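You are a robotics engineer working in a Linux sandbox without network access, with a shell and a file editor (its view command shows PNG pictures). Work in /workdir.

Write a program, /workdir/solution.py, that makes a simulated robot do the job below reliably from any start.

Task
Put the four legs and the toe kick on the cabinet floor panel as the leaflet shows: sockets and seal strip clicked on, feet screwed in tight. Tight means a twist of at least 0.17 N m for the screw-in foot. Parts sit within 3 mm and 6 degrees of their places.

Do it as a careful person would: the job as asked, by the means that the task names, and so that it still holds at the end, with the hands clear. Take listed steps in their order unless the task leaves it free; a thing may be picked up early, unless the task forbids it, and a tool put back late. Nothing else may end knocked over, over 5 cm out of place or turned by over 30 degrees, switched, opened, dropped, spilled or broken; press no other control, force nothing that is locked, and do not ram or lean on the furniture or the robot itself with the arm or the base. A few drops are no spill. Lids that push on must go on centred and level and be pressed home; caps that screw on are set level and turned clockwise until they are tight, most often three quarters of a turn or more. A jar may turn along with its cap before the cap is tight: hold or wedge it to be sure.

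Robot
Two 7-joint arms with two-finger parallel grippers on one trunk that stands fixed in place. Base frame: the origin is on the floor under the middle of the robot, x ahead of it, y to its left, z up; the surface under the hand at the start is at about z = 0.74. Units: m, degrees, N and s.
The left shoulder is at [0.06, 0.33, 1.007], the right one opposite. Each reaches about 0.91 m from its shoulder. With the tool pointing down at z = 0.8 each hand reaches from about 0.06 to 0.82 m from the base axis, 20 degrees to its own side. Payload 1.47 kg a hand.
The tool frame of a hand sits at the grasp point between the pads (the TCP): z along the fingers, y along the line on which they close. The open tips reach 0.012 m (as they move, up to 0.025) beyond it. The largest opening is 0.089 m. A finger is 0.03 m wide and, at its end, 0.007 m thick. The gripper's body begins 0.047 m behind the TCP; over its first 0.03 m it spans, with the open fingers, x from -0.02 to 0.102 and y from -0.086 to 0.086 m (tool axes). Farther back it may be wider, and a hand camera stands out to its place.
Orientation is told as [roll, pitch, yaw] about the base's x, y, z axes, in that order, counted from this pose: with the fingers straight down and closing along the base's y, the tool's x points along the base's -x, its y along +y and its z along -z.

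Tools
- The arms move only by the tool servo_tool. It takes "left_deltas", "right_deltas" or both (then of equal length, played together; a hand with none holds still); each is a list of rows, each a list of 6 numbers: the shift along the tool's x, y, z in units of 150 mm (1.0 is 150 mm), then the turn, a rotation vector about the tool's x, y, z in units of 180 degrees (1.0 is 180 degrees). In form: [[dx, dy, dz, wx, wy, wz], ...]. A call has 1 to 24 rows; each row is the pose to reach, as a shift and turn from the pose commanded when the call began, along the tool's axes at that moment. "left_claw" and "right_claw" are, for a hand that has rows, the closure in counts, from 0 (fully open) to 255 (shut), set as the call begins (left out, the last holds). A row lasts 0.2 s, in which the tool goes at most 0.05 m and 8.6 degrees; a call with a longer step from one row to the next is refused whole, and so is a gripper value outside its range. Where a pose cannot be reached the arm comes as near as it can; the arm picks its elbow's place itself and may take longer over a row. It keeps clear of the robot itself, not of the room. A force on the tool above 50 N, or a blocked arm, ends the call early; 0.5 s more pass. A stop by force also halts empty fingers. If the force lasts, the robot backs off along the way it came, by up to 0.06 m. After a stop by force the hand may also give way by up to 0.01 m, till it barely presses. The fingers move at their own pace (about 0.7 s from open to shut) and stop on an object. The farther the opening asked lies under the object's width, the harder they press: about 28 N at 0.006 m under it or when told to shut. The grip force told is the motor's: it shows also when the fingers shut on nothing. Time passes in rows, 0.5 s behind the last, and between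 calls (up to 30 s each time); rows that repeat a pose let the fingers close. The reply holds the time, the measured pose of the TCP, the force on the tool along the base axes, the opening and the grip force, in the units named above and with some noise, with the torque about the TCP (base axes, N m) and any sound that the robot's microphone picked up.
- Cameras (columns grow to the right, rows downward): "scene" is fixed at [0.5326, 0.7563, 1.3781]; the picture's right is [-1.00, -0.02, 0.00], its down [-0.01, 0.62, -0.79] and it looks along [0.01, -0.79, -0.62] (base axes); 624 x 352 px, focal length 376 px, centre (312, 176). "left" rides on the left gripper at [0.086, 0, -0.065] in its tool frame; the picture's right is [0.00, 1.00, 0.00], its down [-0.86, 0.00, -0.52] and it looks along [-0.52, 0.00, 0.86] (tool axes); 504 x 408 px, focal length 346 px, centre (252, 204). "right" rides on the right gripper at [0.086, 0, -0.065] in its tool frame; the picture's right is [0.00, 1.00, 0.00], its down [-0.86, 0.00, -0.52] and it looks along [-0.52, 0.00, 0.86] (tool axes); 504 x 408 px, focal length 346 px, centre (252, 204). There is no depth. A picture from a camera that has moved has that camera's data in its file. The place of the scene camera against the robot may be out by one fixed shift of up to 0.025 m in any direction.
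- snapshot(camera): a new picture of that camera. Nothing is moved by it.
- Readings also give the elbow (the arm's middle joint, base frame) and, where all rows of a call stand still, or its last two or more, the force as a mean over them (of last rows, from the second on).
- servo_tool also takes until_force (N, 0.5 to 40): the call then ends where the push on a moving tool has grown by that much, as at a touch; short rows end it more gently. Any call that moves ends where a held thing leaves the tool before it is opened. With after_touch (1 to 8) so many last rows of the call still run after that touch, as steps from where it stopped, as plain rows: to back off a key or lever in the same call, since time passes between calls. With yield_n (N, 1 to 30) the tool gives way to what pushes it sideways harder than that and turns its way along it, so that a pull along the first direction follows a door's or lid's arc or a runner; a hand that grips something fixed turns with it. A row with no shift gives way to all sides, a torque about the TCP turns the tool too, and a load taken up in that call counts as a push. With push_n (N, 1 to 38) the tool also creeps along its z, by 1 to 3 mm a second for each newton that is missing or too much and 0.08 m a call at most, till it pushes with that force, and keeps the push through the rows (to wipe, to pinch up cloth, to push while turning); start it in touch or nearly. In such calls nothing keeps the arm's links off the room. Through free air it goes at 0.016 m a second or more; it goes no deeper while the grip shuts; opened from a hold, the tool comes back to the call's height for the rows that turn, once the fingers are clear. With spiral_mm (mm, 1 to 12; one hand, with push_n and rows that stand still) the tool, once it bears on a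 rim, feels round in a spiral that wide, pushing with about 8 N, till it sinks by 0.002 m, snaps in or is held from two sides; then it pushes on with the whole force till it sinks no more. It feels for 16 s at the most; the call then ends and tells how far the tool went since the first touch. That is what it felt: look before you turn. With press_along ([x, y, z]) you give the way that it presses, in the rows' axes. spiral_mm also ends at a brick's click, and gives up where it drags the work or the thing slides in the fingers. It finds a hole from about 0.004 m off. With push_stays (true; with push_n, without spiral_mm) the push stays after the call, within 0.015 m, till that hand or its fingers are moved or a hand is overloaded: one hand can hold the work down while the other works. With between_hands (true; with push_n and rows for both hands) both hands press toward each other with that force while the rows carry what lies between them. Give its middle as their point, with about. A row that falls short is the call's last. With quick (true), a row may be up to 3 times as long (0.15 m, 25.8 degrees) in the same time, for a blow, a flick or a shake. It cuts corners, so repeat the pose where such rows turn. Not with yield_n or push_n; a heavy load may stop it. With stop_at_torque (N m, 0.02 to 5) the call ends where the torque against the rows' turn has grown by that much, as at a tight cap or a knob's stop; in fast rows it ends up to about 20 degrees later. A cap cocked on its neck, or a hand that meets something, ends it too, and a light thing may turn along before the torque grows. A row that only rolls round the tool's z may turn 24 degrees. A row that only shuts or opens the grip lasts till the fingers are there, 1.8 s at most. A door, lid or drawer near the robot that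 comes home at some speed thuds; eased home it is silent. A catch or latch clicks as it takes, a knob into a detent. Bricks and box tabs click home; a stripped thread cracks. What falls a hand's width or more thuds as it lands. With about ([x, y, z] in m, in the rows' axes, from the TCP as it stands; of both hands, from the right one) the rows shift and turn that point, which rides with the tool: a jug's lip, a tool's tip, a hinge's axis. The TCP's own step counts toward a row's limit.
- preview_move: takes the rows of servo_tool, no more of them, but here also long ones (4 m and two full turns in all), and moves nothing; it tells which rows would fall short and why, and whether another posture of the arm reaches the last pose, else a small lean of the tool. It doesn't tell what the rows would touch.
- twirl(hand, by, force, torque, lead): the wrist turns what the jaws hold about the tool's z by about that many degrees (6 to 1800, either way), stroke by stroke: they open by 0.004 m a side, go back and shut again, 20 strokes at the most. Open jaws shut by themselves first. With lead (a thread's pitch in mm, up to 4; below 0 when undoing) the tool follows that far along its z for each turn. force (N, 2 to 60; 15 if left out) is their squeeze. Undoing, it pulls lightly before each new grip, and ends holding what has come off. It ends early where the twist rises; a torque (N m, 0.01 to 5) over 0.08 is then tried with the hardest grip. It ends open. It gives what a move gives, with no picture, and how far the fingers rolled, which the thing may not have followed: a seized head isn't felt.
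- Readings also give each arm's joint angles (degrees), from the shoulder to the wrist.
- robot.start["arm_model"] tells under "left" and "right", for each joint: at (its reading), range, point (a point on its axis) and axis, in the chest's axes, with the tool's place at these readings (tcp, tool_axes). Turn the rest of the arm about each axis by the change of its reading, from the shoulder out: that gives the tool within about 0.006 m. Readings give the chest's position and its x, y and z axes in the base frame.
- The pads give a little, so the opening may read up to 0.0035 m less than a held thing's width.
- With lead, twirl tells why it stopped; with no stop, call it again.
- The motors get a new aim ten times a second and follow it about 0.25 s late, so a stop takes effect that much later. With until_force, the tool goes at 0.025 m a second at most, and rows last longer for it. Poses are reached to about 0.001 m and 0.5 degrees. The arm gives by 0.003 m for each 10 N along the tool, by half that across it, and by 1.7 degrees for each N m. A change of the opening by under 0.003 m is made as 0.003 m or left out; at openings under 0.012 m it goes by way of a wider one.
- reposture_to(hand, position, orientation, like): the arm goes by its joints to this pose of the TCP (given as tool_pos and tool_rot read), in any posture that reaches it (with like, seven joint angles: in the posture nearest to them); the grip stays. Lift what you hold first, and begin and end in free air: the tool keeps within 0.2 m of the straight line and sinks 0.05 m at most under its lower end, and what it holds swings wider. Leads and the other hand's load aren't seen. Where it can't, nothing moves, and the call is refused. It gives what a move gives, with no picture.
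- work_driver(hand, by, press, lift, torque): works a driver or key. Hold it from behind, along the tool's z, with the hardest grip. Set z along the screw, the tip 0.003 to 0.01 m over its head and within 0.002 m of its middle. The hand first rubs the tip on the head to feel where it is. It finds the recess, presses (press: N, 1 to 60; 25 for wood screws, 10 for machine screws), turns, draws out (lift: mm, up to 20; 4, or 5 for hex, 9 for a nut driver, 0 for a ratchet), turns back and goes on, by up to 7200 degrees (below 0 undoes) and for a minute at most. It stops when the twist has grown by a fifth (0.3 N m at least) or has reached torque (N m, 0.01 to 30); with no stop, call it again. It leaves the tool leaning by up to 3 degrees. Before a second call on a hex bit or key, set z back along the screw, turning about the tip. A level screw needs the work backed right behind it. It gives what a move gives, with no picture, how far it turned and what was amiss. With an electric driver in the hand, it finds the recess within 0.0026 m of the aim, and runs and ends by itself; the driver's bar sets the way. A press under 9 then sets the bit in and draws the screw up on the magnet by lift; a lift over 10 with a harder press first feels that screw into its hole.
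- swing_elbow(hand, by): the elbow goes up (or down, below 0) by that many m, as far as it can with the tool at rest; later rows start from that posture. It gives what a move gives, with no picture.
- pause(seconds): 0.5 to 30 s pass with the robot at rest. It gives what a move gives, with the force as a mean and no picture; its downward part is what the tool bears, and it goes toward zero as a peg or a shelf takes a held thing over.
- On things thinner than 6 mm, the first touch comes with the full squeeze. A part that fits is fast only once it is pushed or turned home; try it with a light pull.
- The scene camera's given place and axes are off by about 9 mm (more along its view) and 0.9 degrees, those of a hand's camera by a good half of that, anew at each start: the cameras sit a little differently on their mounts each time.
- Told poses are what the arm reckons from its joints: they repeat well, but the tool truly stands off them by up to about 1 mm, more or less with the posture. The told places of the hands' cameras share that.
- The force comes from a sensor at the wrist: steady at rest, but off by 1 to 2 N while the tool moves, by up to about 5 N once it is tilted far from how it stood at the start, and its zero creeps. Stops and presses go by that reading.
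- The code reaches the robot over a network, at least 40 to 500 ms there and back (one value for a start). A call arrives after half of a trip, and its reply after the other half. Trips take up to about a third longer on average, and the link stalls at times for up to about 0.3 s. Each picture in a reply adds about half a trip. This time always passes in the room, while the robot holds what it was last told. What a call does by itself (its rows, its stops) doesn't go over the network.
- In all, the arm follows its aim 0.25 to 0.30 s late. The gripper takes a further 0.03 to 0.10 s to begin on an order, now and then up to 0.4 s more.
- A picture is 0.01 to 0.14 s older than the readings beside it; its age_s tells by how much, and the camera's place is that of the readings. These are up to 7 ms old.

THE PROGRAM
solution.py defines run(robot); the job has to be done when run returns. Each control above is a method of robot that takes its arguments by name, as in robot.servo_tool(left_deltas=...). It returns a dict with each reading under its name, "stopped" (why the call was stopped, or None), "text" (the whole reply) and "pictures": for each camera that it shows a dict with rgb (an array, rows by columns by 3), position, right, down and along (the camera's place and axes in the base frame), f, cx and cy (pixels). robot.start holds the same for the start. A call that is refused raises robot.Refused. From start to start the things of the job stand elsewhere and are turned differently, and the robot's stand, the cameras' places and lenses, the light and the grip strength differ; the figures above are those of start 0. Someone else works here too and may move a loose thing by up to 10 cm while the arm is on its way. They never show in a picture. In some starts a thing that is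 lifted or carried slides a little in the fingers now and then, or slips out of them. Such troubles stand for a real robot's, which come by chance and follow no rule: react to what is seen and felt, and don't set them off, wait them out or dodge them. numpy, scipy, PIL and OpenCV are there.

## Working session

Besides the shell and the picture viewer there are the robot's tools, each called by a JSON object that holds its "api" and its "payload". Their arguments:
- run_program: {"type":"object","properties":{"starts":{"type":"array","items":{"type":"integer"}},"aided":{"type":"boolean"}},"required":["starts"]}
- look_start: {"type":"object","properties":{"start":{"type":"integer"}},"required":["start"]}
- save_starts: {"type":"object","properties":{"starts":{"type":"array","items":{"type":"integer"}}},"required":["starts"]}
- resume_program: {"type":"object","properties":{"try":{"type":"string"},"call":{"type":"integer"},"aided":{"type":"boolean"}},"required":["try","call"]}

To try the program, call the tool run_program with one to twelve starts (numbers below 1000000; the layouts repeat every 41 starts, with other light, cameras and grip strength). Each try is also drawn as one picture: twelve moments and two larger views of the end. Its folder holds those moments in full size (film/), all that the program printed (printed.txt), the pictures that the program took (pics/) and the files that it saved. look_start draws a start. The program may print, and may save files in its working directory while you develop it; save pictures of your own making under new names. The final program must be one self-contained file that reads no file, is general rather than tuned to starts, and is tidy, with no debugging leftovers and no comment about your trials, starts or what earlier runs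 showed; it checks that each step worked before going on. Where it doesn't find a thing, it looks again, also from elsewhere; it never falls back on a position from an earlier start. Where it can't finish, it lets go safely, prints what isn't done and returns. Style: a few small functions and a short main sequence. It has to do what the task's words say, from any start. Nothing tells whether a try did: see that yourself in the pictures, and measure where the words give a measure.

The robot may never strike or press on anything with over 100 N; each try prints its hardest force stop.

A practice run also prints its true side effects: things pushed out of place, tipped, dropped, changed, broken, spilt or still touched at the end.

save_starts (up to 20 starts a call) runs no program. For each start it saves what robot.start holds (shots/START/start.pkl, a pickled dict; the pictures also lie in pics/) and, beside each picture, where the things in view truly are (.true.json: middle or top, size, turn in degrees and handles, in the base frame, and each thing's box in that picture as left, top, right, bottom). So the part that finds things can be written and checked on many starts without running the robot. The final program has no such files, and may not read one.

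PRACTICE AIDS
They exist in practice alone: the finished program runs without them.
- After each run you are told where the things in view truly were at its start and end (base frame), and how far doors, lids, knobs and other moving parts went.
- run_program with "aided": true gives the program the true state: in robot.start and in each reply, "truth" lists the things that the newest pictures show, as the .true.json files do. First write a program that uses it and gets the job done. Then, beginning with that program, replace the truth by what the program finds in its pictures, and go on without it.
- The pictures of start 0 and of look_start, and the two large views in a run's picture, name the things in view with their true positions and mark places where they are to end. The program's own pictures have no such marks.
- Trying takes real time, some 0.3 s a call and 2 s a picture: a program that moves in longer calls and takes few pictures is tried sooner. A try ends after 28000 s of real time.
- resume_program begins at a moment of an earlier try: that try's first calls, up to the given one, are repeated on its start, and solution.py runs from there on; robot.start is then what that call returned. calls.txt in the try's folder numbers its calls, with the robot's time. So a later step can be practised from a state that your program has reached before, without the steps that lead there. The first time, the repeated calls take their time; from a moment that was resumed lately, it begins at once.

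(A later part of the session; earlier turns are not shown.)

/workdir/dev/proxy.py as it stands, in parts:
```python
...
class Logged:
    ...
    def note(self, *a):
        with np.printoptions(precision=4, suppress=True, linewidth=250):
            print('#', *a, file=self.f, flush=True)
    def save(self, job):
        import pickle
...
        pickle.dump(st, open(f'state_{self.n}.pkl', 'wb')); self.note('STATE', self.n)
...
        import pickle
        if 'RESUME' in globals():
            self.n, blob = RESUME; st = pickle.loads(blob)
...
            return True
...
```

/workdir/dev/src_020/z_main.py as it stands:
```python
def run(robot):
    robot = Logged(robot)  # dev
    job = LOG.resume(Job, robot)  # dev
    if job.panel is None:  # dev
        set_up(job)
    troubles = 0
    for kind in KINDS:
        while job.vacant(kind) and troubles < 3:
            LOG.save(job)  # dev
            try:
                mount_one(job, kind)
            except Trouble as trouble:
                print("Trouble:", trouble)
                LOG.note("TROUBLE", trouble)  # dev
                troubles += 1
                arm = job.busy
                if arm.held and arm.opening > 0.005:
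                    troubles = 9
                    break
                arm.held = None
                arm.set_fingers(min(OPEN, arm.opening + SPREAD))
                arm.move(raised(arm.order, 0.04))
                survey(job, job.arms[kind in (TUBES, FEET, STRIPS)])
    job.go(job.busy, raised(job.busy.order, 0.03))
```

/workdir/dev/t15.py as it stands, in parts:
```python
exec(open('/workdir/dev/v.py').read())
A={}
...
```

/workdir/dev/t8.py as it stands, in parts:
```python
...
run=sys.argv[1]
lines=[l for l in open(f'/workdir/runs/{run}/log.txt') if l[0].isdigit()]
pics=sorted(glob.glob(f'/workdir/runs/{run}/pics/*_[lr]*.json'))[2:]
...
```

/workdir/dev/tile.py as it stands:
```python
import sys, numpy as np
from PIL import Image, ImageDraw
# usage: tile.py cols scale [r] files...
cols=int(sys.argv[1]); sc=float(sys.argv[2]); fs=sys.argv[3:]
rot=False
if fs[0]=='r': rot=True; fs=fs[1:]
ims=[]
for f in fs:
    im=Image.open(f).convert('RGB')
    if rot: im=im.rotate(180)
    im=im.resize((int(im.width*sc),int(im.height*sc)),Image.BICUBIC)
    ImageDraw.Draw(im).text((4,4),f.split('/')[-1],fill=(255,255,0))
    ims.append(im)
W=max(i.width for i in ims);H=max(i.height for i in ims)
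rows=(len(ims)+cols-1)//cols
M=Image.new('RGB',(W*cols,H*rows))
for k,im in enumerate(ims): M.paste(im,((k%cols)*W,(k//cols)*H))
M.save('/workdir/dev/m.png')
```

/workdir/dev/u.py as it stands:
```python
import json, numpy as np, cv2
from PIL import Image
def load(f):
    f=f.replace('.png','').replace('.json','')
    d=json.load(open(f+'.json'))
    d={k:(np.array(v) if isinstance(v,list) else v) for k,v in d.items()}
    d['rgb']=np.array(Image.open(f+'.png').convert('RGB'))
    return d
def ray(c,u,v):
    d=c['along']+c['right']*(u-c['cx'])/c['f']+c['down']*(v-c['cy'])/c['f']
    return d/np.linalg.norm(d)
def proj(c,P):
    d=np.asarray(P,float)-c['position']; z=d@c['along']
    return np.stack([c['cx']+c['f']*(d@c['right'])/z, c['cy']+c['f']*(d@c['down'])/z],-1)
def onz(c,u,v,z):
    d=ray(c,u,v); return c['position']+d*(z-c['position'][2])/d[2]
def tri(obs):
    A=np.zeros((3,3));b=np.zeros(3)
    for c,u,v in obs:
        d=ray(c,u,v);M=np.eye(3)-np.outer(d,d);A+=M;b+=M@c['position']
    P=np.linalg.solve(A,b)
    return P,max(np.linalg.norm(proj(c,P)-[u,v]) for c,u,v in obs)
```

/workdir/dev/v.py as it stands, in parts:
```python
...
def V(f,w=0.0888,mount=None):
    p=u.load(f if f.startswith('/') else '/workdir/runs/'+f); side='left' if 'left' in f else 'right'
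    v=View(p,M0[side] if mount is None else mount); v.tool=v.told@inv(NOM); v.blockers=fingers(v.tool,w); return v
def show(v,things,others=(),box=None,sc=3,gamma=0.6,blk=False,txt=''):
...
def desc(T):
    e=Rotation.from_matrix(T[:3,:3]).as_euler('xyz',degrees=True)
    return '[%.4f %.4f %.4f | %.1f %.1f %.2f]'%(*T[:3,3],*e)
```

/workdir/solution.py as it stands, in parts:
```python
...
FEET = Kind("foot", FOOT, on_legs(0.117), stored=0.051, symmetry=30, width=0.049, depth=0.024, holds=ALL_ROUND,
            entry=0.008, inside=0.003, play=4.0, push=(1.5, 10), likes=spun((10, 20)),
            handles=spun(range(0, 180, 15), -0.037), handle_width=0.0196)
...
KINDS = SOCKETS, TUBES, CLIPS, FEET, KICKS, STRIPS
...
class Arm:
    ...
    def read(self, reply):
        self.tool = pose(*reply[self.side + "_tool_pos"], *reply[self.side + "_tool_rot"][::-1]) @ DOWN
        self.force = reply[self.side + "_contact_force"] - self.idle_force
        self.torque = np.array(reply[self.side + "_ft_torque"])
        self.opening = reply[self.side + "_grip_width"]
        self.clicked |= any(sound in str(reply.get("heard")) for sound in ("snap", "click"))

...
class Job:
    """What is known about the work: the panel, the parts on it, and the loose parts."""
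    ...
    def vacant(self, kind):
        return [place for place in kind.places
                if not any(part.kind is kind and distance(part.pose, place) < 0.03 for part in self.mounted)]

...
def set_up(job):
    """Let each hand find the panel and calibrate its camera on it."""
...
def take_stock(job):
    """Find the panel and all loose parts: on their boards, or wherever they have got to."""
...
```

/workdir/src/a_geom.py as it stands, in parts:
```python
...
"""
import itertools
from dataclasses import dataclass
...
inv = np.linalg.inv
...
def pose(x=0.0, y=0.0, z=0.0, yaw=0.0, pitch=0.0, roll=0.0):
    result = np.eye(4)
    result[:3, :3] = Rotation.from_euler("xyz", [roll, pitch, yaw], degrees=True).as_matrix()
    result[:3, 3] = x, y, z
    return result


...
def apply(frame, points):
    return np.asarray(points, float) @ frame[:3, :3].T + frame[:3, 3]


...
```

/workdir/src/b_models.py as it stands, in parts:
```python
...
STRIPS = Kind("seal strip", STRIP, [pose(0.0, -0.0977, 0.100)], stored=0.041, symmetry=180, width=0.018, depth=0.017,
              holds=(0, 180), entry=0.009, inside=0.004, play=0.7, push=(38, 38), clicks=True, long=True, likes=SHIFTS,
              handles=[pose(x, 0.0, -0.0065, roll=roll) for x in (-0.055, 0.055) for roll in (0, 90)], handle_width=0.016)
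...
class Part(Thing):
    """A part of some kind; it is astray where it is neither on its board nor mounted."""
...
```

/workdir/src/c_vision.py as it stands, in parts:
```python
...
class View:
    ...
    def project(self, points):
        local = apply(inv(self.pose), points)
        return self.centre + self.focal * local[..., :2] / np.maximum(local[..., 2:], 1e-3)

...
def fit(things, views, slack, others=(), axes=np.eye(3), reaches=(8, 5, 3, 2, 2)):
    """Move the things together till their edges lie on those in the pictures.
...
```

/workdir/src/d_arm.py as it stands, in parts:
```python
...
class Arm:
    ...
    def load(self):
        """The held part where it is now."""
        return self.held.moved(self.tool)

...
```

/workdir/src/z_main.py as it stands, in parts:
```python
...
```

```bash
        lifts[arm] = sorted((option for option in options if option[0] < np.inf), key=lambda option: option[0])[:6]

    def sources(arm, hold):
        for cost, giving in lifts[arm]:
            room = hands_gap(kind, giving, hold)
            if room > 0.002:
                yield cost + 0.01 / room, giving

    return possible_ways(job, kind, sources)


def meeting_poses(left, right):
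    """Poses for a part at which the hands with these holds come to it alike, each from its own side."""
    across = unit(right[:3, 2] - left[:3, 2])
    up = 0.2 * left[:3, 0] - right[:3, 2] - left[:3, 2]
    ahead = unit(np.cross(across, up))
    frame = pose(*(left[:3, 3] + right[:3, 3]) / 2)
    frame[:3, :3] = np.column_stack([ahead, across, np.cross(ahead, across)])
    return [spot @ inv(frame) for spot in MEETING]


def meet(job, giver, taker, hold):
    """Bring the giver's part before the taker's open hand."""
    giving = inv(giver.held.pose)
    for frame in meeting_poses(*((giving, hold) if giver.side == "left" else (hold, giving))):
        try:
            giver.swing_to(frame @ giving)
            taker.swing_to(frame @ hold @ pose(z=-0.09))
            return
        except Trouble:
            if not giver.held:
                raise
    raise Trouble("the hands cannot meet")


def hand_over(job, part, way):
    kind, taker, giver = part.kind, way.arm, job.other(way.arm)
    pick(job, giver, part, way.source, kind.handle_width)
    job.go(giver, hand_pose([0.42, 0.3 * giver.shoulder[1], 1.03], yaw_of(giver.order @ DOWN)))
    taker.set_fingers(kind.width + SPREAD)
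    try:
        meet(job, giver, taker, way.hold)
        tool = giver.load().pose @ way.hold
        taker.move(tool @ pose(z=-0.04), step=0.02)
        if taker.move(tool, step=0.005, until_force=5) or distance(taker.tool, tool) > 0.004:
            raise Trouble(f"the second hand does not get to the {kind.name}")
        shut_on(taker, giver.load(), kind.width)
        giver.held, job.busy = None, taker
        taker.origin = job.panel @ pose(z=-kind.shape.corners[:, 2].min()) @ grip(kind, 0.0, 0.0)
    finally:
        leaving = job.other(job.busy)
        leaving.set_fingers(leaving.opening + SPREAD)
        leaving.move(leaving.order @ pose(z=-0.08), step=0.01)
        leaving.swing_to(leaving.park())
        job.busy.swing_to(hand_pose([0.42, 0.3 * job.busy.shoulder[1], 1.03], 180.0))


E
cat > src/k_screw.py <<'E'
# ---------------------------------------------------------------- screwing the feet in

PITCH = 0.005
TIGHT = 0.25
SCREWED_IN = 0.101


def screw_stance(job, foot):
    """The arm and the lean that allow the widest strokes, and how far these go to each side."""
    options = []
    for arm, lean in itertools.product(job.arms, LEANS):
        easy = arm.easy_yaw(foot[:3, 3])
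        span = 0
        while span < 120 and arm.stretch(pose(*foot[:3, 3]) @ grip(FEET, easy + span + 20, lean)) < STRETCH - 0.008:
            span += 4
        options.append((span - 6 * lean + 10 * (arm is job.busy) - 500 * (span < 30), arm, lean, max(span, 10)))
    return max(options, key=lambda option: option[0])[1:]


def stroke(arm, top, hold, angle):
    """Grip the foot and turn it clockwise; returns how far it sank and whether it is tight."""
    arm.move(top @ hold)
    arm.move(top @ hold)
    arm.set_fingers(0.0)
    if abs(arm.opening - FEET.width) > 0.005:
        raise Trouble(f"the fingers shut to {arm.opening:.3f} m on the foot")
    start = arm.tool
    if arm.turn(top[:3, 3], -angle, 8.0, PITCH * angle / 360, stop_at_torque=0.12):
        for _ in range(10):
            if arm.torque[2] <= TIGHT:
                arm.turn(top[:3, 3], -3.0, 1.0)
    result = start[2, 3] - arm.tool[2, 3] - 0.0003 * arm.force[2], arm.torque[2] > TIGHT
    arm.set_fingers(FEET.width + SPREAD)
    return result


def tighten(job, foot):
    """Screw the foot in, stroke by stroke, and see that it is down on its tube."""
    arm, lean, span = screw_stance(job, job.panel @ foot.pose)
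    LOG.note("----- screw", arm.side, lean, span)  # dev
    spot = (job.panel @ foot.pose)[:3, 3]
    hold = grip(FEET, arm.easy_yaw(spot) + span, lean)
    view = job.look(arm, drawn_back(pose(*spot) @ hold))
    top = pose(*(measure_panel(job, arm, view) @ foot.pose)[:3, 3])
    arm.move(raised(top @ hold, 0.025), opening=FEET.width + SPREAD)
    for _ in range(900 // span + 1):
        sunk, tight = stroke(arm, top, hold, 2 * span)
        top, foot.pose = raised(top, -sunk), raised(foot.pose, -sunk)
        if tight:
            break
    else:
        raise Trouble("the foot does not get tight")
    arm.move(arm.within_reach(raised(arm.order, 0.025)))
    LOG.note("top", desc(inv(job.panel) @ top))  # dev
    foot.pose = pose(*foot.pose[:2, 3], SCREWED_IN, yaw_of(foot.pose))
    view = job.look(arm, drawn_back(arm.order))
    goal = measure_goal(job, arm, view, FEET, pose(*foot.pose[:3, 3]))
    seen = foot.moved(job.panel)
    off = measure_placed(job, view, seen, goal)
    foot.pose = inv(job.panel) @ seen.pose
    if np.linalg.norm(off[:3, 3]) > 0.003:
        raise Trouble("the foot is not down on its tube")


E
cat > src/z_main.py <<'E'
# ---------------------------------------------------------------- the job

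def mount(job, kind):
    """Bring one part of this kind to its place, one that has gone astray first; returns it."""
    parts = [part for part in job.loose if part.kind is kind]
    strays = [part for part in parts if part.astray][:1]
    ways = possible_ways(job, kind, lambda arm, hold: [(taking(job, arm, part, hold, kind.width), part)
                                                       for part in strays or parts])
    if ways:
        way = ways[0]
        LOG.note("=====", kind.name, way.arm.side, "cost %.1f" % way.cost, desc(way.source.pose), "->", desc(way.place), "lean", round(tilt_of(way.hold @ DOWN)))  # dev
        pick(job, way.arm, way.source, way.hold, kind.width)
    elif strays and (ways := handover_ways(job, strays[0])):
        way = ways[-1]
        LOG.note("===== handover", kind.name, way.arm.side, "cost %.1f" % way.cost, desc(strays[0].pose), desc(way.source), desc(way.hold))  # dev
        hand_over(job, strays[0], way)
    else:
        raise Trouble(f"no {kind.name} is found that can be taken")
    place = seat(job, way.arm, way.place, way.hold)
    hold = inv(way.arm.held.pose)
    return settle(job, way.arm, release(job, way.arm), place, hold)


def free_hand(job):
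    """Put down what the working hand holds, open it and lift it clear."""
    arm = job.busy
    if arm.held:
        job.go(arm, raised(arm.origin, 0.06))
        arm.move(raised(arm.origin, -0.002), step=0.004, until_force=5)
        release(job, arm)
    else:
        arm.set_fingers(arm.opening + SPREAD)
        arm.move(arm.within_reach(lifted(arm.order, 0.04)), step=0.01)


def persist(job, step, subject):
    """Do a step; after trouble, free the hand, look where everything is, and try again."""
    for attempt in range(6):
        try:
            if attempt:
                free_hand(job)
                take_stock(job)
            return step(job, subject)
        except Trouble as trouble:
            print(f"Trouble: {trouble}")
            LOG.note("TROUBLE", trouble)  # dev
    raise Trouble("it still fails after several tries")


def run(robot):
    robot = Logged(robot)  # dev
    job = Job(robot)
    try:
        if not LOG.resume(job):  # dev
            set_up(job); take_stock(job)  # dev
        if 0:  # dev
            pass  # dev
        for kind in KINDS:
            while job.vacant(kind):
                LOG.save(job)  # dev
                part = persist(job, mount, kind)
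                if kind is FEET:
                    persist(job, tighten, part)
    except Trouble as trouble:
        print(f"Giving up: {trouble}.  Not done:", ", ".join(kind.name for kind in KINDS if job.vacant(kind)))
        free_hand(job)
    job.park()
E
python3 - <<'E'
p='/workdir/dev/proxy.py'; s=open(p).read()
a=s.index("    def save("); b=s.index("    def draw(")
s=s[:a]+'''    def save(self, job):
        import pickle
        st = dict(panel=job.panel, middle=job.middle, busy=job.arms.index(job.busy), mounts=[a.mount for a in job.arms], whites=[a.white for a in job.arms],
                  mounted=[(KINDS.index(p.kind), p.pose) for p in job.mounted], loose=[(KINDS.index(p.kind), p.pose, p.astray) for p in job.loose])
        pickle.dump(st, open(f'state_{self.n}.pkl', 'wb')); self.note('STATE', self.n)
    def resume(self, job):
        import pickle
        if 'RESUME' in globals():
            self.n, blob = RESUME; st = pickle.loads(blob)
            job.panel = st['panel']; job.middle = st['middle']; job.busy = job.arms[st['busy']]
            for a, m, w in zip(job.arms, st['mounts'], st['whites']): a.mount = m; a.white = w
            job.mounted = [Part(KINDS[k], f) for k, f in st['mounted']]; job.loose = [Part(KINDS[k], f, a) for k, f, a in st['loose']]
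            return True
'''+s[b:]
open(p,'w').write(s)
E
dev/build.sh; python3 -m pyflakes solution.py 2>/dev/null | head
```

```text
1547 solution.py
```

```bash
cd /workdir; python3 - <<'E'
p='src/z_main.py'; s=open(p).read()
a=s.index("def persist(")
s=s[:a]+'''def persist(job, step, subject):
    """Do a step; after trouble, free the hand, look where everything is, and try again."""
    for attempt in range(ATTEMPTS):
        try:
            if attempt:
                free_hand(job)
                take_stock(job)
            return step(job, subject)
        except Trouble as trouble:
            LOG.note("TROUBLE", trouble)  # dev
            if attempt == ATTEMPTS - 1:
                raise
            print(f"Trying again: {trouble}.")


def run(robot):
    robot = Logged(robot)  # dev
    job = Job(robot)
    LOG.resume(job)  # dev
    try:
        set_up(job)
        take_stock(job)
        for kind in KINDS:
            while job.vacant(kind):
                LOG.save(job)  # dev
                part = persist(job, mount, kind)
                if kind is FEET:
                    persist(job, tighten, part)
        print("All parts are in their places.")
    except Trouble as trouble:
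        print(f"Giving up: {trouble}.")
        for kind in filter(job.vacant, KINDS):
            print(f"Not done: {len(job.vacant(kind))} x {kind.name}.")
    for step in free_hand, Job.park:
        with contextlib.suppress(Trouble):
            step(job)
'''
s=s.replace("def mount(job, kind):","ATTEMPTS = 6\n\n\ndef mount(job, kind):")
open(p,'w').write(s)
p='src/a_geom.py'; s=open(p).read()
s=s.replace("import itertools","import contextlib\nimport itertools")
open(p,'w').write(s)
p='src/j_hand.py'; s=open(p).read()
s=s.replace("1.03","1.08")
open(p,'w').write(s)
p='dev/proxy.py'; s=open(p).read()
s=s.replace("            return True\n","""            g = globals(); real = g['take_stock']
            g['set_up'] = lambda job: None
            g['take_stock'] = lambda job: g.__setitem__('take_stock', real)
""")
open(p,'w').write(s)
E
dev/build.sh; python3 -c "
import ast,builtins,sys
src=open('/workdir/solution.py').read(); t=ast.parse(src)
names={n.id for n in ast.walk(t) if isinstance(n,ast.Name) and isinstance(n.ctx,ast.Load)}
defs={n.id for n in ast.walk(t) if isinstance(n,ast.Name) and not isinstance(n.ctx,ast.Load)}|{n.name for n in ast.walk(t) if isinstance(n,(ast.FunctionDef,ast.ClassDef,ast.ExceptHandler))}|{n.arg for n in ast.walk(t) if isinstance(n,ast.arg)}|{(a.asname or a.name) for n in ast.walk(t) if isinstance(n,(ast.Import,ast.ImportFrom)) for a in n.names}
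print(names-defs-set(dir(builtins)))
exec(src)"
```

```text
1557 solution.py
{'RESUME'}
```

{"api": "run_program", "payload": {"starts": [14,5]}}

```text
start 14: the program ran to its end; ended at 2845 s after 1423 calls; force stops 0; side effects: none; picture: runs/021_start14/film.png
truly, at the start (base frame, m): cabinet floor panel middle [0.548, 0.048, 0.749], turned -89.0 degrees; leg tube middle [0.458, -0.177, 0.782], turned -90.0 degrees; leg tube middle [0.536, -0.177, 0.782], turned -90.0 degrees; leg tube middle [0.614, -0.177, 0.782], turned -90.0 degrees; leg tube middle [0.692, -0.177, 0.782], turned -90.0 degrees; toe kick clip middle [0.663, 0.363, 0.768], turned -89.0 degrees; toe kick clip middle [0.665, 0.273, 0.768], turned -89.0 degrees; toe kick middle [0.572, 0.438, 0.796], turned -179.0 degrees; leg socket middle [0.393, 0.374, 0.757], turned -90.0 degrees; screw-in foot middle [0.458, -0.257, 0.768], turned -90.0 degrees; leg socket middle [0.465, 0.268, 0.766], turned -89.0 degrees; screw-in foot middle [0.536, -0.257, 0.768], turned -90.0 degrees; leg socket middle [0.554, 0.36, 0.766], turned -89.0 degrees; screw-in foot middle [0.614, -0.257, 0.768], turned -90.0 degrees; leg socket middle [0.557, 0.27, 0.766], turned -89.0 degrees; screw-in foot middle [0.692, -0.257, 0.768], turned -90.0 degrees
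truly, at the end (base frame, m): cabinet floor panel middle [0.549, 0.048, 0.749], turned -89.0 degrees; leg tube middle [0.651, -0.055, 0.8], turned -90.0 degrees; leg tube middle [0.647, 0.155, 0.8], turned 0.0 degrees; leg tube middle [0.492, 0.152, 0.8], turned 91.0 degrees; leg tube middle [0.496, -0.058, 0.8], turned 91.0 degrees; toe kick clip middle [0.49, -0.057, 0.79], turned -94.0 degrees; toe kick clip middle [0.486, 0.153, 0.79], turned -94.0 degrees; toe kick middle [0.455, 0.051, 0.806], turned -89.0 degrees; leg socket middle [0.651, -0.055, 0.764], turned -89.0 degrees; screw-in foot middle [0.647, 0.155, 0.836], turned 175.0 degrees; leg socket middle [0.492, 0.152, 0.764], turned -89.0 degrees; screw-in foot middle [0.651, -0.055, 0.836], turned 173.0 degrees; leg socket middle [0.647, 0.155, 0.764], turned 91.0 degrees; screw-in foot middle [0.496, -0.058, 0.836], turned 86.0 degrees; leg socket middle [0.496, -0.058, 0.765], turned 91.0 degrees; screw-in foot middle [0.492, 0.152, 0.836], turned 173.0 degrees
Trying again: the seal strip does not sit right in its place.
Trying again: no seal strip is found that can be taken.
Trying again: the seal strip does not sit right in its place.
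Trying again: the seal strip does not sit right in its place.
Trying again: the seal strip does not sit right in its place.
Giving up: the seal strip does not sit right in its place.
Not done: 1 x seal strip.

start 5: the program ran to its end; ended at 1576 s after 771 calls; force stops 0; side effects: none; picture: runs/021_start5/film.png
truly, at the start (base frame, m): cabinet floor panel middle [0.582, 0.004, 0.749], turned -89.0 degrees; leg tube middle [0.537, -0.214, 0.782], turned -91.0 degrees; leg tube middle [0.615, -0.215, 0.782], turned -91.0 degrees; leg tube middle [0.693, -0.217, 0.782], turned -91.0 degrees; toe kick clip middle [0.66, 0.306, 0.768], turned -90.0 degrees; toe kick clip middle [0.661, 0.216, 0.768], turned -90.0 degrees; toe kick middle [0.571, 0.382, 0.796], turned -180.0 degrees; leg socket middle [0.459, 0.304, 0.766], turned -90.0 degrees; screw-in foot middle [0.457, -0.293, 0.768], turned -91.0 degrees; leg socket middle [0.46, 0.214, 0.766], turned -90.0 degrees; screw-in foot middle [0.535, -0.294, 0.768], turned -91.0 degrees; leg socket middle [0.551, 0.305, 0.766], turned -90.0 degrees; screw-in foot middle [0.613, -0.295, 0.768], turned -91.0 degrees; leg socket middle [0.552, 0.215, 0.766], turned -90.0 degrees; screw-in foot middle [0.691, -0.296, 0.768], turned -91.0 degrees; seal strip middle [0.573, -0.378, 0.774], turned -1.0 degrees
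truly, at the end (base frame, m): cabinet floor panel middle [0.582, 0.004, 0.749], turned -89.0 degrees; leg tube middle [0.681, 0.111, 0.8], turned 90.0 degrees; leg tube middle [0.683, -0.1, 0.8], turned 180.0 degrees; leg tube middle [0.526, 0.109, 0.8], turned -90.0 degrees; leg tube middle [0.528, -0.101, 0.8], turned -89.0 degrees; toe kick clip middle [0.523, -0.101, 0.79], turned -93.0 degrees; toe kick clip middle [0.52, 0.109, 0.79], turned -93.0 degrees; toe kick middle [0.489, 0.007, 0.806], turned -89.0 degrees; leg socket middle [0.681, 0.111, 0.764], turned 91.0 degrees; screw-in foot middle [0.681, 0.111, 0.836], turned 173.0 degrees; leg socket middle [0.683, -0.1, 0.764], turned 91.0 degrees; screw-in foot middle [0.526, 0.109, 0.836], turned 176.0 degrees; leg socket middle [0.528, -0.101, 0.764], turned -89.0 degrees; screw-in foot middle [0.528, -0.101, 0.836], turned 56.0 degrees; leg socket middle [0.526, 0.109, 0.764], turned 91.0 degrees; screw-in foot middle [0.683, -0.1, 0.836], turned 84.0 degrees
All parts are in their places.
```

```bash
cd /workdir; for r in 021_start14 021_start5; do echo == $r; awk '/^[0-9]/{n=$1} /^#/{print n, $0}' runs/$r/log.txt | grep -v "candidate\|STATE" | awk '/===== clip/{f=1} /===== foot/{f=0} /===== toe/{f=1} f' | head -90 | cut -c1-150; done
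```

```text
== 021_start14
345 # ===== clip left cost 1.2 [670.9 272.6 776.7 | -0.0 0.0 -89.1] -> [-105.0 -55.0 40.0 | 0.0 0.0 0.0] lean 0
350 # loose clip [-0.1 0.7 -0.2 | -0.0 -0.0 -0.1] 0.82
358 # held-wide 0.54 0.54 [-0.0 0.0 0.0 | -0.0 0.0 -0.0]
358 # held clip in tool [-0.3 0.1 9.9 | 0.8 -0.8 -45.3] moved [0.2 0.0 -0.8 | -0.8 -0.8 0.0] 0.54
358 # panel [547.1 46.9 758.6 | 0.1 -0.1 -88.9] 0.88
358 # mate [-0.3 -0.1 0.0 | -0.0 0.0 -0.0] 0.89
363 # off [-0.1 0.1 46.7 | 0.0 -0.1 -0.1]
366 # off [0.2 0.4 -0.1 | 0.0 -0.1 -0.1] F 2
372 # panel [547.2 47.2 758.3 | 0.1 -0.0 -89.0] 0.89
372 # check clip [0.0 -0.1 0.1 | 0.0 -0.1 1.3] 0.75
372 # ===== clip left cost 1.3 [669.1 362.5 776.2 | 0.0 0.0 -88.9] -> [105.0 -55.0 40.0 | 0.0 0.0 0.0] lean 0
375 # loose clip [-0.4 -0.1 0.1 | -0.0 0.0 -0.3] 0.79
383 # held clip in tool [0.2 0.1 10.4 | 1.3 1.0 -134.9] moved [-0.1 -0.3 -0.4 | -1.0 0.9 -0.0] 0.66
383 # panel [547.2 47.3 758.0 | 0.0 -0.0 -89.0] 0.83
383 # mate [-0.0 0.0 0.0 | -0.0 0.0 -0.0] 0.87
388 # off [-0.3 0.1 46.5 | 0.0 0.2 -0.1]
391 # off [-0.5 0.1 0.5 | -0.0 0.3 -0.1] F 2
397 # panel [547.2 47.3 757.9 | 0.0 -0.0 -89.1] 0.84
397 # check clip [-0.1 0.1 0.0 | 0.0 0.0 -0.5] 0.74
706 # ===== toe kick left cost 1.2 [572.8 442.0 844.0 | -0.0 0.0 -178.8] -> [0.0 -97.7 96.0 | 0.0 0.0 0.0] lean 0
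711 # loose toe kick [-0.5 -0.1 0.3 | 0.0 -0.0 -0.2] 0.96
719 # held-wide 0.58 0.09 [-0.0 0.1 -5.7 | 0.0 -0.1 0.0]
719 # held toe kick in tool [0.4 -0.0 -13.3 | 0.1 0.1 0.1] moved [0.0 -0.0 1.8 | -0.0 0.1 -0.0] 0.58
719 # panel [548.0 47.7 758.7 | 0.0 -0.0 -89.1] 0.82
724 # off [0.4 0.0 14.3 | -0.1 -0.0 0.3]
727 # off [-0.6 0.3 1.4 | 0.1 -0.0 0.4] F 7
733 # panel [547.7 47.0 758.2 | -0.0 -0.0 -89.1] 0.8
733 # check toe kick [-0.3 0.7 0.1 | 0.0 0.1 0.2] 0.79
733 # ===== seal strip right cost 1.0 [574.8 -339.8 781.0 | -0.0 0.0 179.8] -> [0.0 -97.7 100.0 | 0.0 0.0 0.0] lean 0
738 # loose seal strip [-0.5 -0.2 -0.4 | 0.0 0.0 0.0] 0.79
746 # held-wide 0.77 0.57 [-0.0 -0.1 -0.9 | -0.0 0.0 0.0]
746 # held seal strip in tool [-0.2 0.3 10.6 | -0.2 -0.1 0.2] moved [-0.0 0.2 -2.4 | 0.0 0.0 -0.0] 0.77
746 # panel [548.2 48.5 759.3 | -0.0 -0.0 -89.0] 0.61
751 # off [0.1 -1.0 0.7 | -0.2 -0.4 -0.0]
757 # off [-0.1 -0.8 -3.5 | 0.7 0.2 -0.0] F 25
763 # panel [548.3 47.9 759.0 | -0.1 -0.0 -89.1] 0.65
763 # check seal strip [-1.3 -1.7 -3.5 | 0.2 0.3 0.0] 0.87
763 # MEND seal strip True
769 # off [-0.6 -0.7 -3.6 | -0.2 0.2 0.0] F 0
775 # panel [548.4 47.6 758.9 | -0.1 -0.0 -89.1] 0.61
775 # check seal strip [-1.1 -1.4 -3.8 | -0.5 0.2 -0.1] 0.89
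775 # MEND seal strip True
781 # off [-0.4 -1.2 -3.3 | -0.3 0.0 -0.2] F 0
787 # panel [548.3 47.7 758.7 | -0.1 -0.0 -88.9] 0.59
787 # check seal strip [1.2 -1.7 -3.7 | -0.5 0.2 -0.3] 0.87
787 # MEND seal strip True
793 # off [0.1 -0.6 -3.4 | -0.5 0.1 -0.3] F 0
799 # panel [548.4 47.8 758.7 | -0.1 -0.0 -89.1] 0.65
799 # check seal strip [-1.4 -1.4 -3.7 | -0.8 0.1 -0.1] 0.88
799 # MEND seal strip True
799 # TROUBLE the seal strip does not sit right in its place
810 # follow [('[548.4 48.1 758.5 | -0.0 -0.0 -89.1]', np.float32(0.64)), ('[548.4 48.1 758.5 | -0.0 -0.0 -89.1]', np.float32(0.64)), ('[531.4 47.8 75
830 # TROUBLE no seal strip is found that can be taken
842 # follow [('[547.7 47.5 757.9 | -0.0 -0.0 -89.1]', np.float32(0.73)), ('[547.7 47.5 757.9 | -0.0 -0.0 -89.1]', np.float32(0.73)), ('[531.8 47.3 75
862 # stray seal strip 1.29 [450.3 46.2 858.6 | -0.3 -0.2 -88.9] 0
862 # ===== seal strip left cost 1.6 [450.3 46.2 858.6 | -0.3 -0.2 -88.9] -> [0.0 -97.7 100.0 | 0.0 0.0 0.0] lean 0
867 # loose seal strip [0.1 0.1 -0.7 | 0.1 0.1 -0.0] 0.87
875 # held-wide 0.93 0.81 [-0.0 0.1 -1.1 | 0.0 -0.1 0.0]
875 # held seal strip in tool [-0.2 0.1 9.9 | -0.1 -0.1 -179.9] moved [-0.0 -0.2 -1.2 | -0.0 0.0 -0.0] 0.93
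875 # panel [547.4 47.1 758.0 | -0.0 -0.0 -89.1] 0.79
880 # off [-0.1 -0.4 0.8 | 0.1 0.0 -0.1]
888 # off [0.5 0.3 -1.9 | 1.9 -0.8 -0.2] F 39
894 # panel [548.0 47.1 758.2 | -0.0 -0.0 -89.1] 0.74
894 # check seal strip [0.9 -1.5 -2.5 | 1.4 -0.8 0.0] 0.93
894 # MEND seal strip False
909 # off [0.6 -1.4 -9.9 | 1.5 -1.3 -0.2] F 33
926 # panel [547.8 47.3 758.4 | -0.1 -0.0 -89.1] 0.64
926 # check seal strip [0.5 -3.2 -10.0 | 1.1 -1.2 0.2] 0.95
926 # MEND seal strip False
932 # off [0.3 -0.2 -9.3 | -0.1 -0.6 -0.1] F 0
949 # panel [547.2 47.2 757.9 | 0.0 -0.0 -89.1] 0.69
949 # check seal strip [1.5 -4.0 -8.6 | 0.0 -0.6 0.1] 0.9
949 # MEND seal strip False
955 # off [0.6 -0.8 -8.6 | -0.1 -0.4 -0.0] F -0
972 # panel [548.5 47.5 757.9 | -0.1 -0.0 -89.2] 0.65
972 # check seal strip [-0.7 -3.3 -8.9 | -0.0 -0.4 0.1] 0.96
972 # MEND seal strip False
972 # TROUBLE the seal strip does not sit right in its place
983 # follow [('[548.0 47.8 758.0 | -0.0 -0.0 -89.1]', np.float32(0.72)), ('[548.0 47.8 758.0 | -0.0 -0.0 -89.1]', np.float32(0.72)), ('[547.5 78.1 75
1003 # stray seal strip 1.33 [450.3 47.5 858.5 | 0.0 -0.1 -89.0] 0
1003 # ===== seal strip right cost 5.1 [450.3 47.5 858.5 | 0.0 -0.1 -89.0] -> [0.0 -97.7 100.0 | 0.0 0.0 0.0] lean 28
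1006 # loose seal strip [-0.1 0.5 -0.8 | -1.3 0.2 -0.1] 0.82
1014 # held-wide 0.78 0.78 [0.2 0.0 -0.7 | -0.0 0.0 0.0]
1014 # held seal strip in tool [-0.2 0.4 15.5 | -0.3 -27.7 0.1] moved [0.0 0.1 -3.0 | 0.0 0.0 -0.0] 0.78
1014 # panel [548.4 47.9 758.9 | -0.0 -0.0 -89.1] 0.58
1019 # held-wide 0.82 0.52 [0.1 -0.2 -3.9 | -0.0 0.0 0.1]
1019 # held seal strip in tool [-0.2 0.4 15.4 | -0.4 -27.7 0.2] moved [0.0 0.1 0.1 | 0.0 0.0 -0.0] 0.82
1019 # panel [548.3 48.2 759.0 | -0.0 -0.0 -89.1] 0.59
1024 # off [0.1 0.4 0.3 | -0.3 -0.0 0.0]
1034 # off [-0.0 -0.0 -5.4 | 1.9 2.2 -0.1] F 40
== 021_start5
320 # ===== clip left cost 1.2 [666.9 216.0 774.5 | -0.0 0.0 -89.1] -> [-105.0 -55.0 40.0 | 0.0 0.0 0.0] lean 0
325 # loose clip [-0.1 -1.6 0.0 | -0.0 0.0 0.2] 0.82
333 # held-wide 0.52 0.53 [0.0 0.0 -0.0 | -0.8 -0.7 0.0]
333 # held clip in tool [0.9 -0.6 9.1 | 1.1 -1.2 -45.1] moved [-0.7 -0.2 -0.0 | -1.0 -1.1 0.0] 0.52
333 # panel [581.2 5.4 757.5 | 0.0 0.0 -88.7] 0.85
333 # mate [0.0 0.0 -0.0 | 0.0 0.0 -0.0] 0.91
338 # off [-0.5 -0.5 46.2 | -0.1 -0.1 0.2]
341 # off [0.1 0.4 -0.2 | 0.0 0.1 -0.2] F 2
347 # panel [581.0 5.4 757.1 | 0.0 -0.0 -88.7] 0.88
347 # check clip [-0.1 -0.4 0.1 | 0.0 0.0 -0.2] 0.77
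347 # ===== clip left cost 1.3 [665.4 306.1 774.1 | 0.0 -0.0 -89.0] -> [105.0 -55.0 40.0 | 0.0 0.0 0.0] lean 0
350 # loose clip [0.6 0.3 0.4 | -0.0 0.0 -0.3] 0.84
358 # held-wide 0.57 0.61 [-0.4 -0.3 -0.9 | -1.2 1.1 -0.0]
358 # held clip in tool [0.0 -0.2 8.4 | 0.6 0.8 -135.1] moved [0.2 0.4 1.1 | -0.6 0.7 -0.0] 0.57
358 # panel [579.8 5.1 757.7 | 0.1 0.1 -88.7] 0.88
358 # mate [0.1 0.0 -0.0 | 0.0 0.0 -0.0] 0.92
363 # off [-0.3 0.1 46.5 | -0.1 -0.2 0.1]
366 # off [0.3 -0.2 0.8 | 0.0 -0.2 0.1] F 3
372 # panel [579.8 4.9 757.5 | 0.1 0.1 -88.8] 0.76
372 # check clip [-0.0 -0.2 -0.2 | 0.1 -0.0 -0.4] 0.76
675 # ===== toe kick left cost 1.3 [568.9 386.0 842.8 | -0.0 -0.0 -179.0] -> [0.0 -97.7 96.0 | 0.0 0.0 0.0] lean 0
680 # loose toe kick [-0.3 -0.1 0.1 | -0.0 0.0 0.1] 0.84
688 # held-wide 0.37 0.42 [0.0 0.7 -32.6 | 0.0 -0.0 -0.1]
688 # held toe kick in tool [0.6 -0.4 -11.8 | 0.0 -0.1 -0.4] moved [-0.0 -0.4 0.7 | -0.0 0.0 0.1] 0.37
688 # panel [579.7 5.2 757.3 | -0.0 0.0 -88.9] 0.79
693 # off [0.1 0.8 14.1 | 0.2 -0.2 0.0]
697 # off [0.6 0.3 0.4 | 0.4 0.0 0.0] F 8
703 # panel [580.3 5.6 757.3 | -0.1 -0.0 -88.8] 0.8
703 # check toe kick [-0.2 0.1 -0.0 | -0.1 0.0 0.3] 0.79
703 # ===== seal strip right cost 1.0 [573.5 -376.8 782.1 | -0.0 0.0 179.3] -> [0.0 -97.7 100.0 | 0.0 0.0 0.0] lean 0
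708 # loose seal strip [0.6 -0.1 -0.9 | 0.0 -0.0 0.1] 0.79
716 # held-wide 0.9 0.87 [0.0 0.0 -0.6 | -0.0 -0.0 -0.0]
716 # held seal strip in tool [0.2 -0.4 11.3 | 0.1 -0.0 -0.2] moved [0.0 -0.3 -3.0 | -0.0 -0.0 0.1] 0.9
716 # panel [581.1 5.7 758.5 | -0.0 -0.0 -89.1] 0.73
721 # off [-0.4 0.0 0.7 | -0.0 0.1 -0.2]
725 # off [-0.4 -0.5 -2.1 | 0.5 0.1 -0.1] F 18
731 # panel [581.8 5.6 758.8 | -0.1 -0.0 -89.1] 0.76
731 # check seal strip [0.0 -1.4 -2.6 | 0.4 0.0 0.0] 0.87
731 # MEND seal strip True
737 # off [-0.2 0.0 -2.4 | -0.1 0.0 -0.1] F 0
743 # panel [581.6 5.7 758.6 | -0.1 -0.0 -89.1] 0.77
743 # check seal strip [-0.0 -1.2 -2.5 | -0.3 0.0 -0.0] 0.88
743 # MEND seal strip True
749 # off [-0.0 -0.5 -2.2 | 0.1 -0.1 -0.1] F -0
755 # panel [581.8 5.7 758.7 | -0.1 -0.0 -89.1] 0.74
755 # check seal strip [1.4 -1.3 -2.7 | -0.1 0.0 -0.2] 0.87
755 # MEND seal strip True
761 # off [-0.7 -0.5 -1.9 | -0.3 -0.1 -0.3] F -1
767 # panel [581.8 5.6 758.5 | -0.1 -0.0 -89.1] 0.68
767 # check seal strip [-1.7 -0.9 -2.3 | -0.4 -0.0 -0.2] 0.88
```

```bash
cd /workdir; ls runs/021_start5 | grep -v "^fit_0[0-6]\|state"; ls runs/021_start5/film; ls runs/021_start5/pics | tail -30 | tr '\n' ' '; cd runs/021_start5; python3 ../../dev/tile.py 4 1 fit_0703* fit_0716* fit_0731* fit_0767*
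```

```text
calls.txt
film
film.png
fit_0703_086_panel.jpg
fit_0703_087_check.jpg
fit_0708_088_loose.jpg
fit_0716_089_held.jpg
fit_0716_090_panel.jpg
fit_0731_091_panel.jpg
fit_0731_092_check.jpg
fit_0743_093_panel.jpg
fit_0743_094_check.jpg
fit_0755_095_panel.jpg
fit_0755_096_check.jpg
fit_0767_097_panel.jpg
fit_0767_098_check.jpg
log.txt
pics
printed.txt
solution.py
00_0s.png
01_49s.png
02_99s.png
03_144s.png
04_232s.png
05_364s.png
06_553s.png
07_721s.png
08_888s.png
09_1041s.png
10_1285s.png
11_1576s.png
661_right.json 661_right.png 664_right.json 664_right.png 673_right.json 673_right.png 685_right.json 685_right.png 688_right.json 688_right.png 738_right.json 738_right.png 743_left.json 743_left.png 751_left.json 751_left.png 767_left.json 767_left.png 772_right.json 772_right.png 780_right.json 780_right.png 795_right.json 795_right.png 808_right.json 808_right.png 820_right.json 820_right.png 832_right.json 832_right.png 
```

View /workdir/dev/m.png

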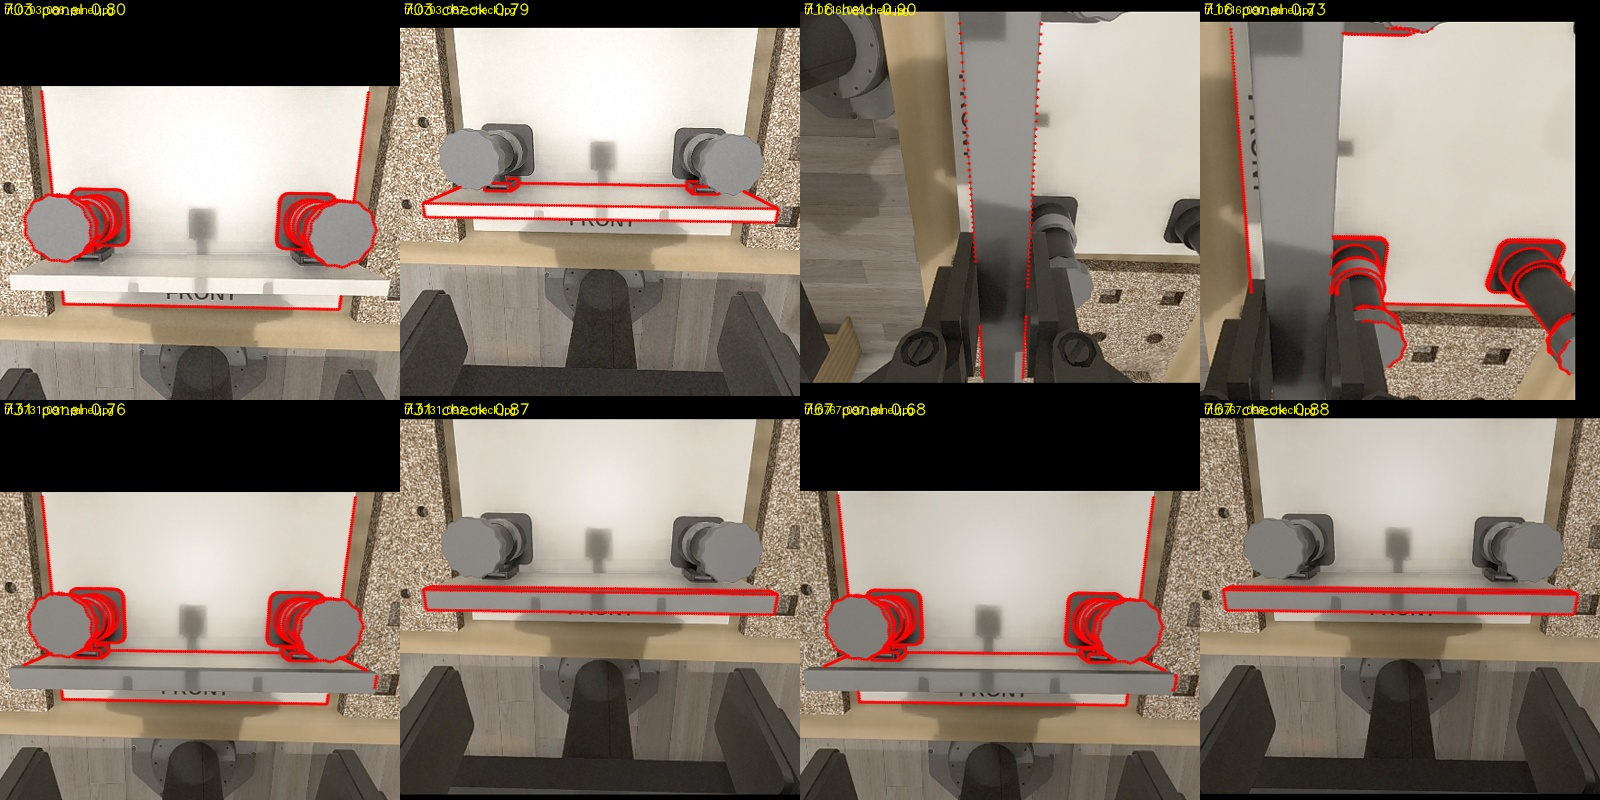

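```bash
cd /workdir; cat > dev/rv.py <<'E'
exec(open('/workdir/dev/v.py').read())
import os,re
def state(run,n=None):
    fs=sorted(glob.glob(f'/workdir/runs/{run}/state_*.pkl'),key=lambda f:int(re.findall(r'(\d+)\.pkl',f)[0]))
    fs=[f for f in fs if n is None or int(re.findall(r'(\d+)\.pkl',f)[0])<=n]
    return pickle.load(open(fs[-1],'rb'))
def view_at(run,n,w=0.0888):
    calls=[int(l.split()[0]) for l in open(f'/workdir/runs/{run}/log.txt') if re.match(r'\d+ snapshot',l)]
    pics=sorted([f for f in glob.glob(f'/workdir/runs/{run}/pics/*.png') if not os.path.basename(f).startswith('000')],key=lambda f:int(os.path.basename(f).split('_')[0]))
    f=pics[calls.index(n)]; st=state(run,n); v=V(f,w,st['mounts']['right' in f]); v.white=st['whites']['right' in f]; return v
E
cat > dev/t20.py <<'E'
exec(open('/workdir/dev/rv.py').read())
ims=[]
for run,n,P in (('021_start5',731,pose(.5818,.0056,.7588,-89.1)),('021_start14',763,pose(.5483,.0479,.7590,-89.1))):
    v=view_at(run,n); p=Part(STRIPS,P@STRIPS.places[0])
    for x in (-0.14,0,0.14):
        c=v.project(apply(p.pose,[x,0,-0.003])); ims.append(show(v,[p],box=(*c,32)))
    fr,s=fit([p],[v],(0.002,0.002,0.001,.5,.5,3)); print(desc(inv(p.pose)@fr),s)
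    c=v.project(apply(p.pose,[0.14,0,-0.003])); ims.append(show(v,[Part(STRIPS,fr)],box=(*c,32)))
save(ims,4,0.8)
E
python3 dev/t20.py; grep -h -A12 '"seal strip"' shots/5/pics/*right*.true.json shots/5/*.true.json 2>/dev/null | tr -d ' \n' | cut -c1-400
```

```text
[-0.0014 -0.0005 -0.0002 | -0.2 0.1 0.24] 0.84047323
[-0.0003 -0.0001 -0.0003 | -0.3 0.0 0.31] 0.7933024
{"time_s":0.0,"things":[{"name":"cabinetfloorpanel","centre":[0.582,0.004,0.749],"size":[0.305,0.3,0.018],"yaw":-89.0,"tilt":0,"foot_top_z":[0.74,0.758],"box":[341,0,504,245]},{"name":"legtube","centre":[0.537,-0.214,0.782],"size":[0.034,0.034,0.074],"yaw":-91.0,"tilt":0,"foot_top_z":[0.745,0.819],"box":[273,15,333,80]},{"name":"legtube","centre":[0.615,-0.215,0.782],"size":[0.034,0.034,0.074],"ya
```

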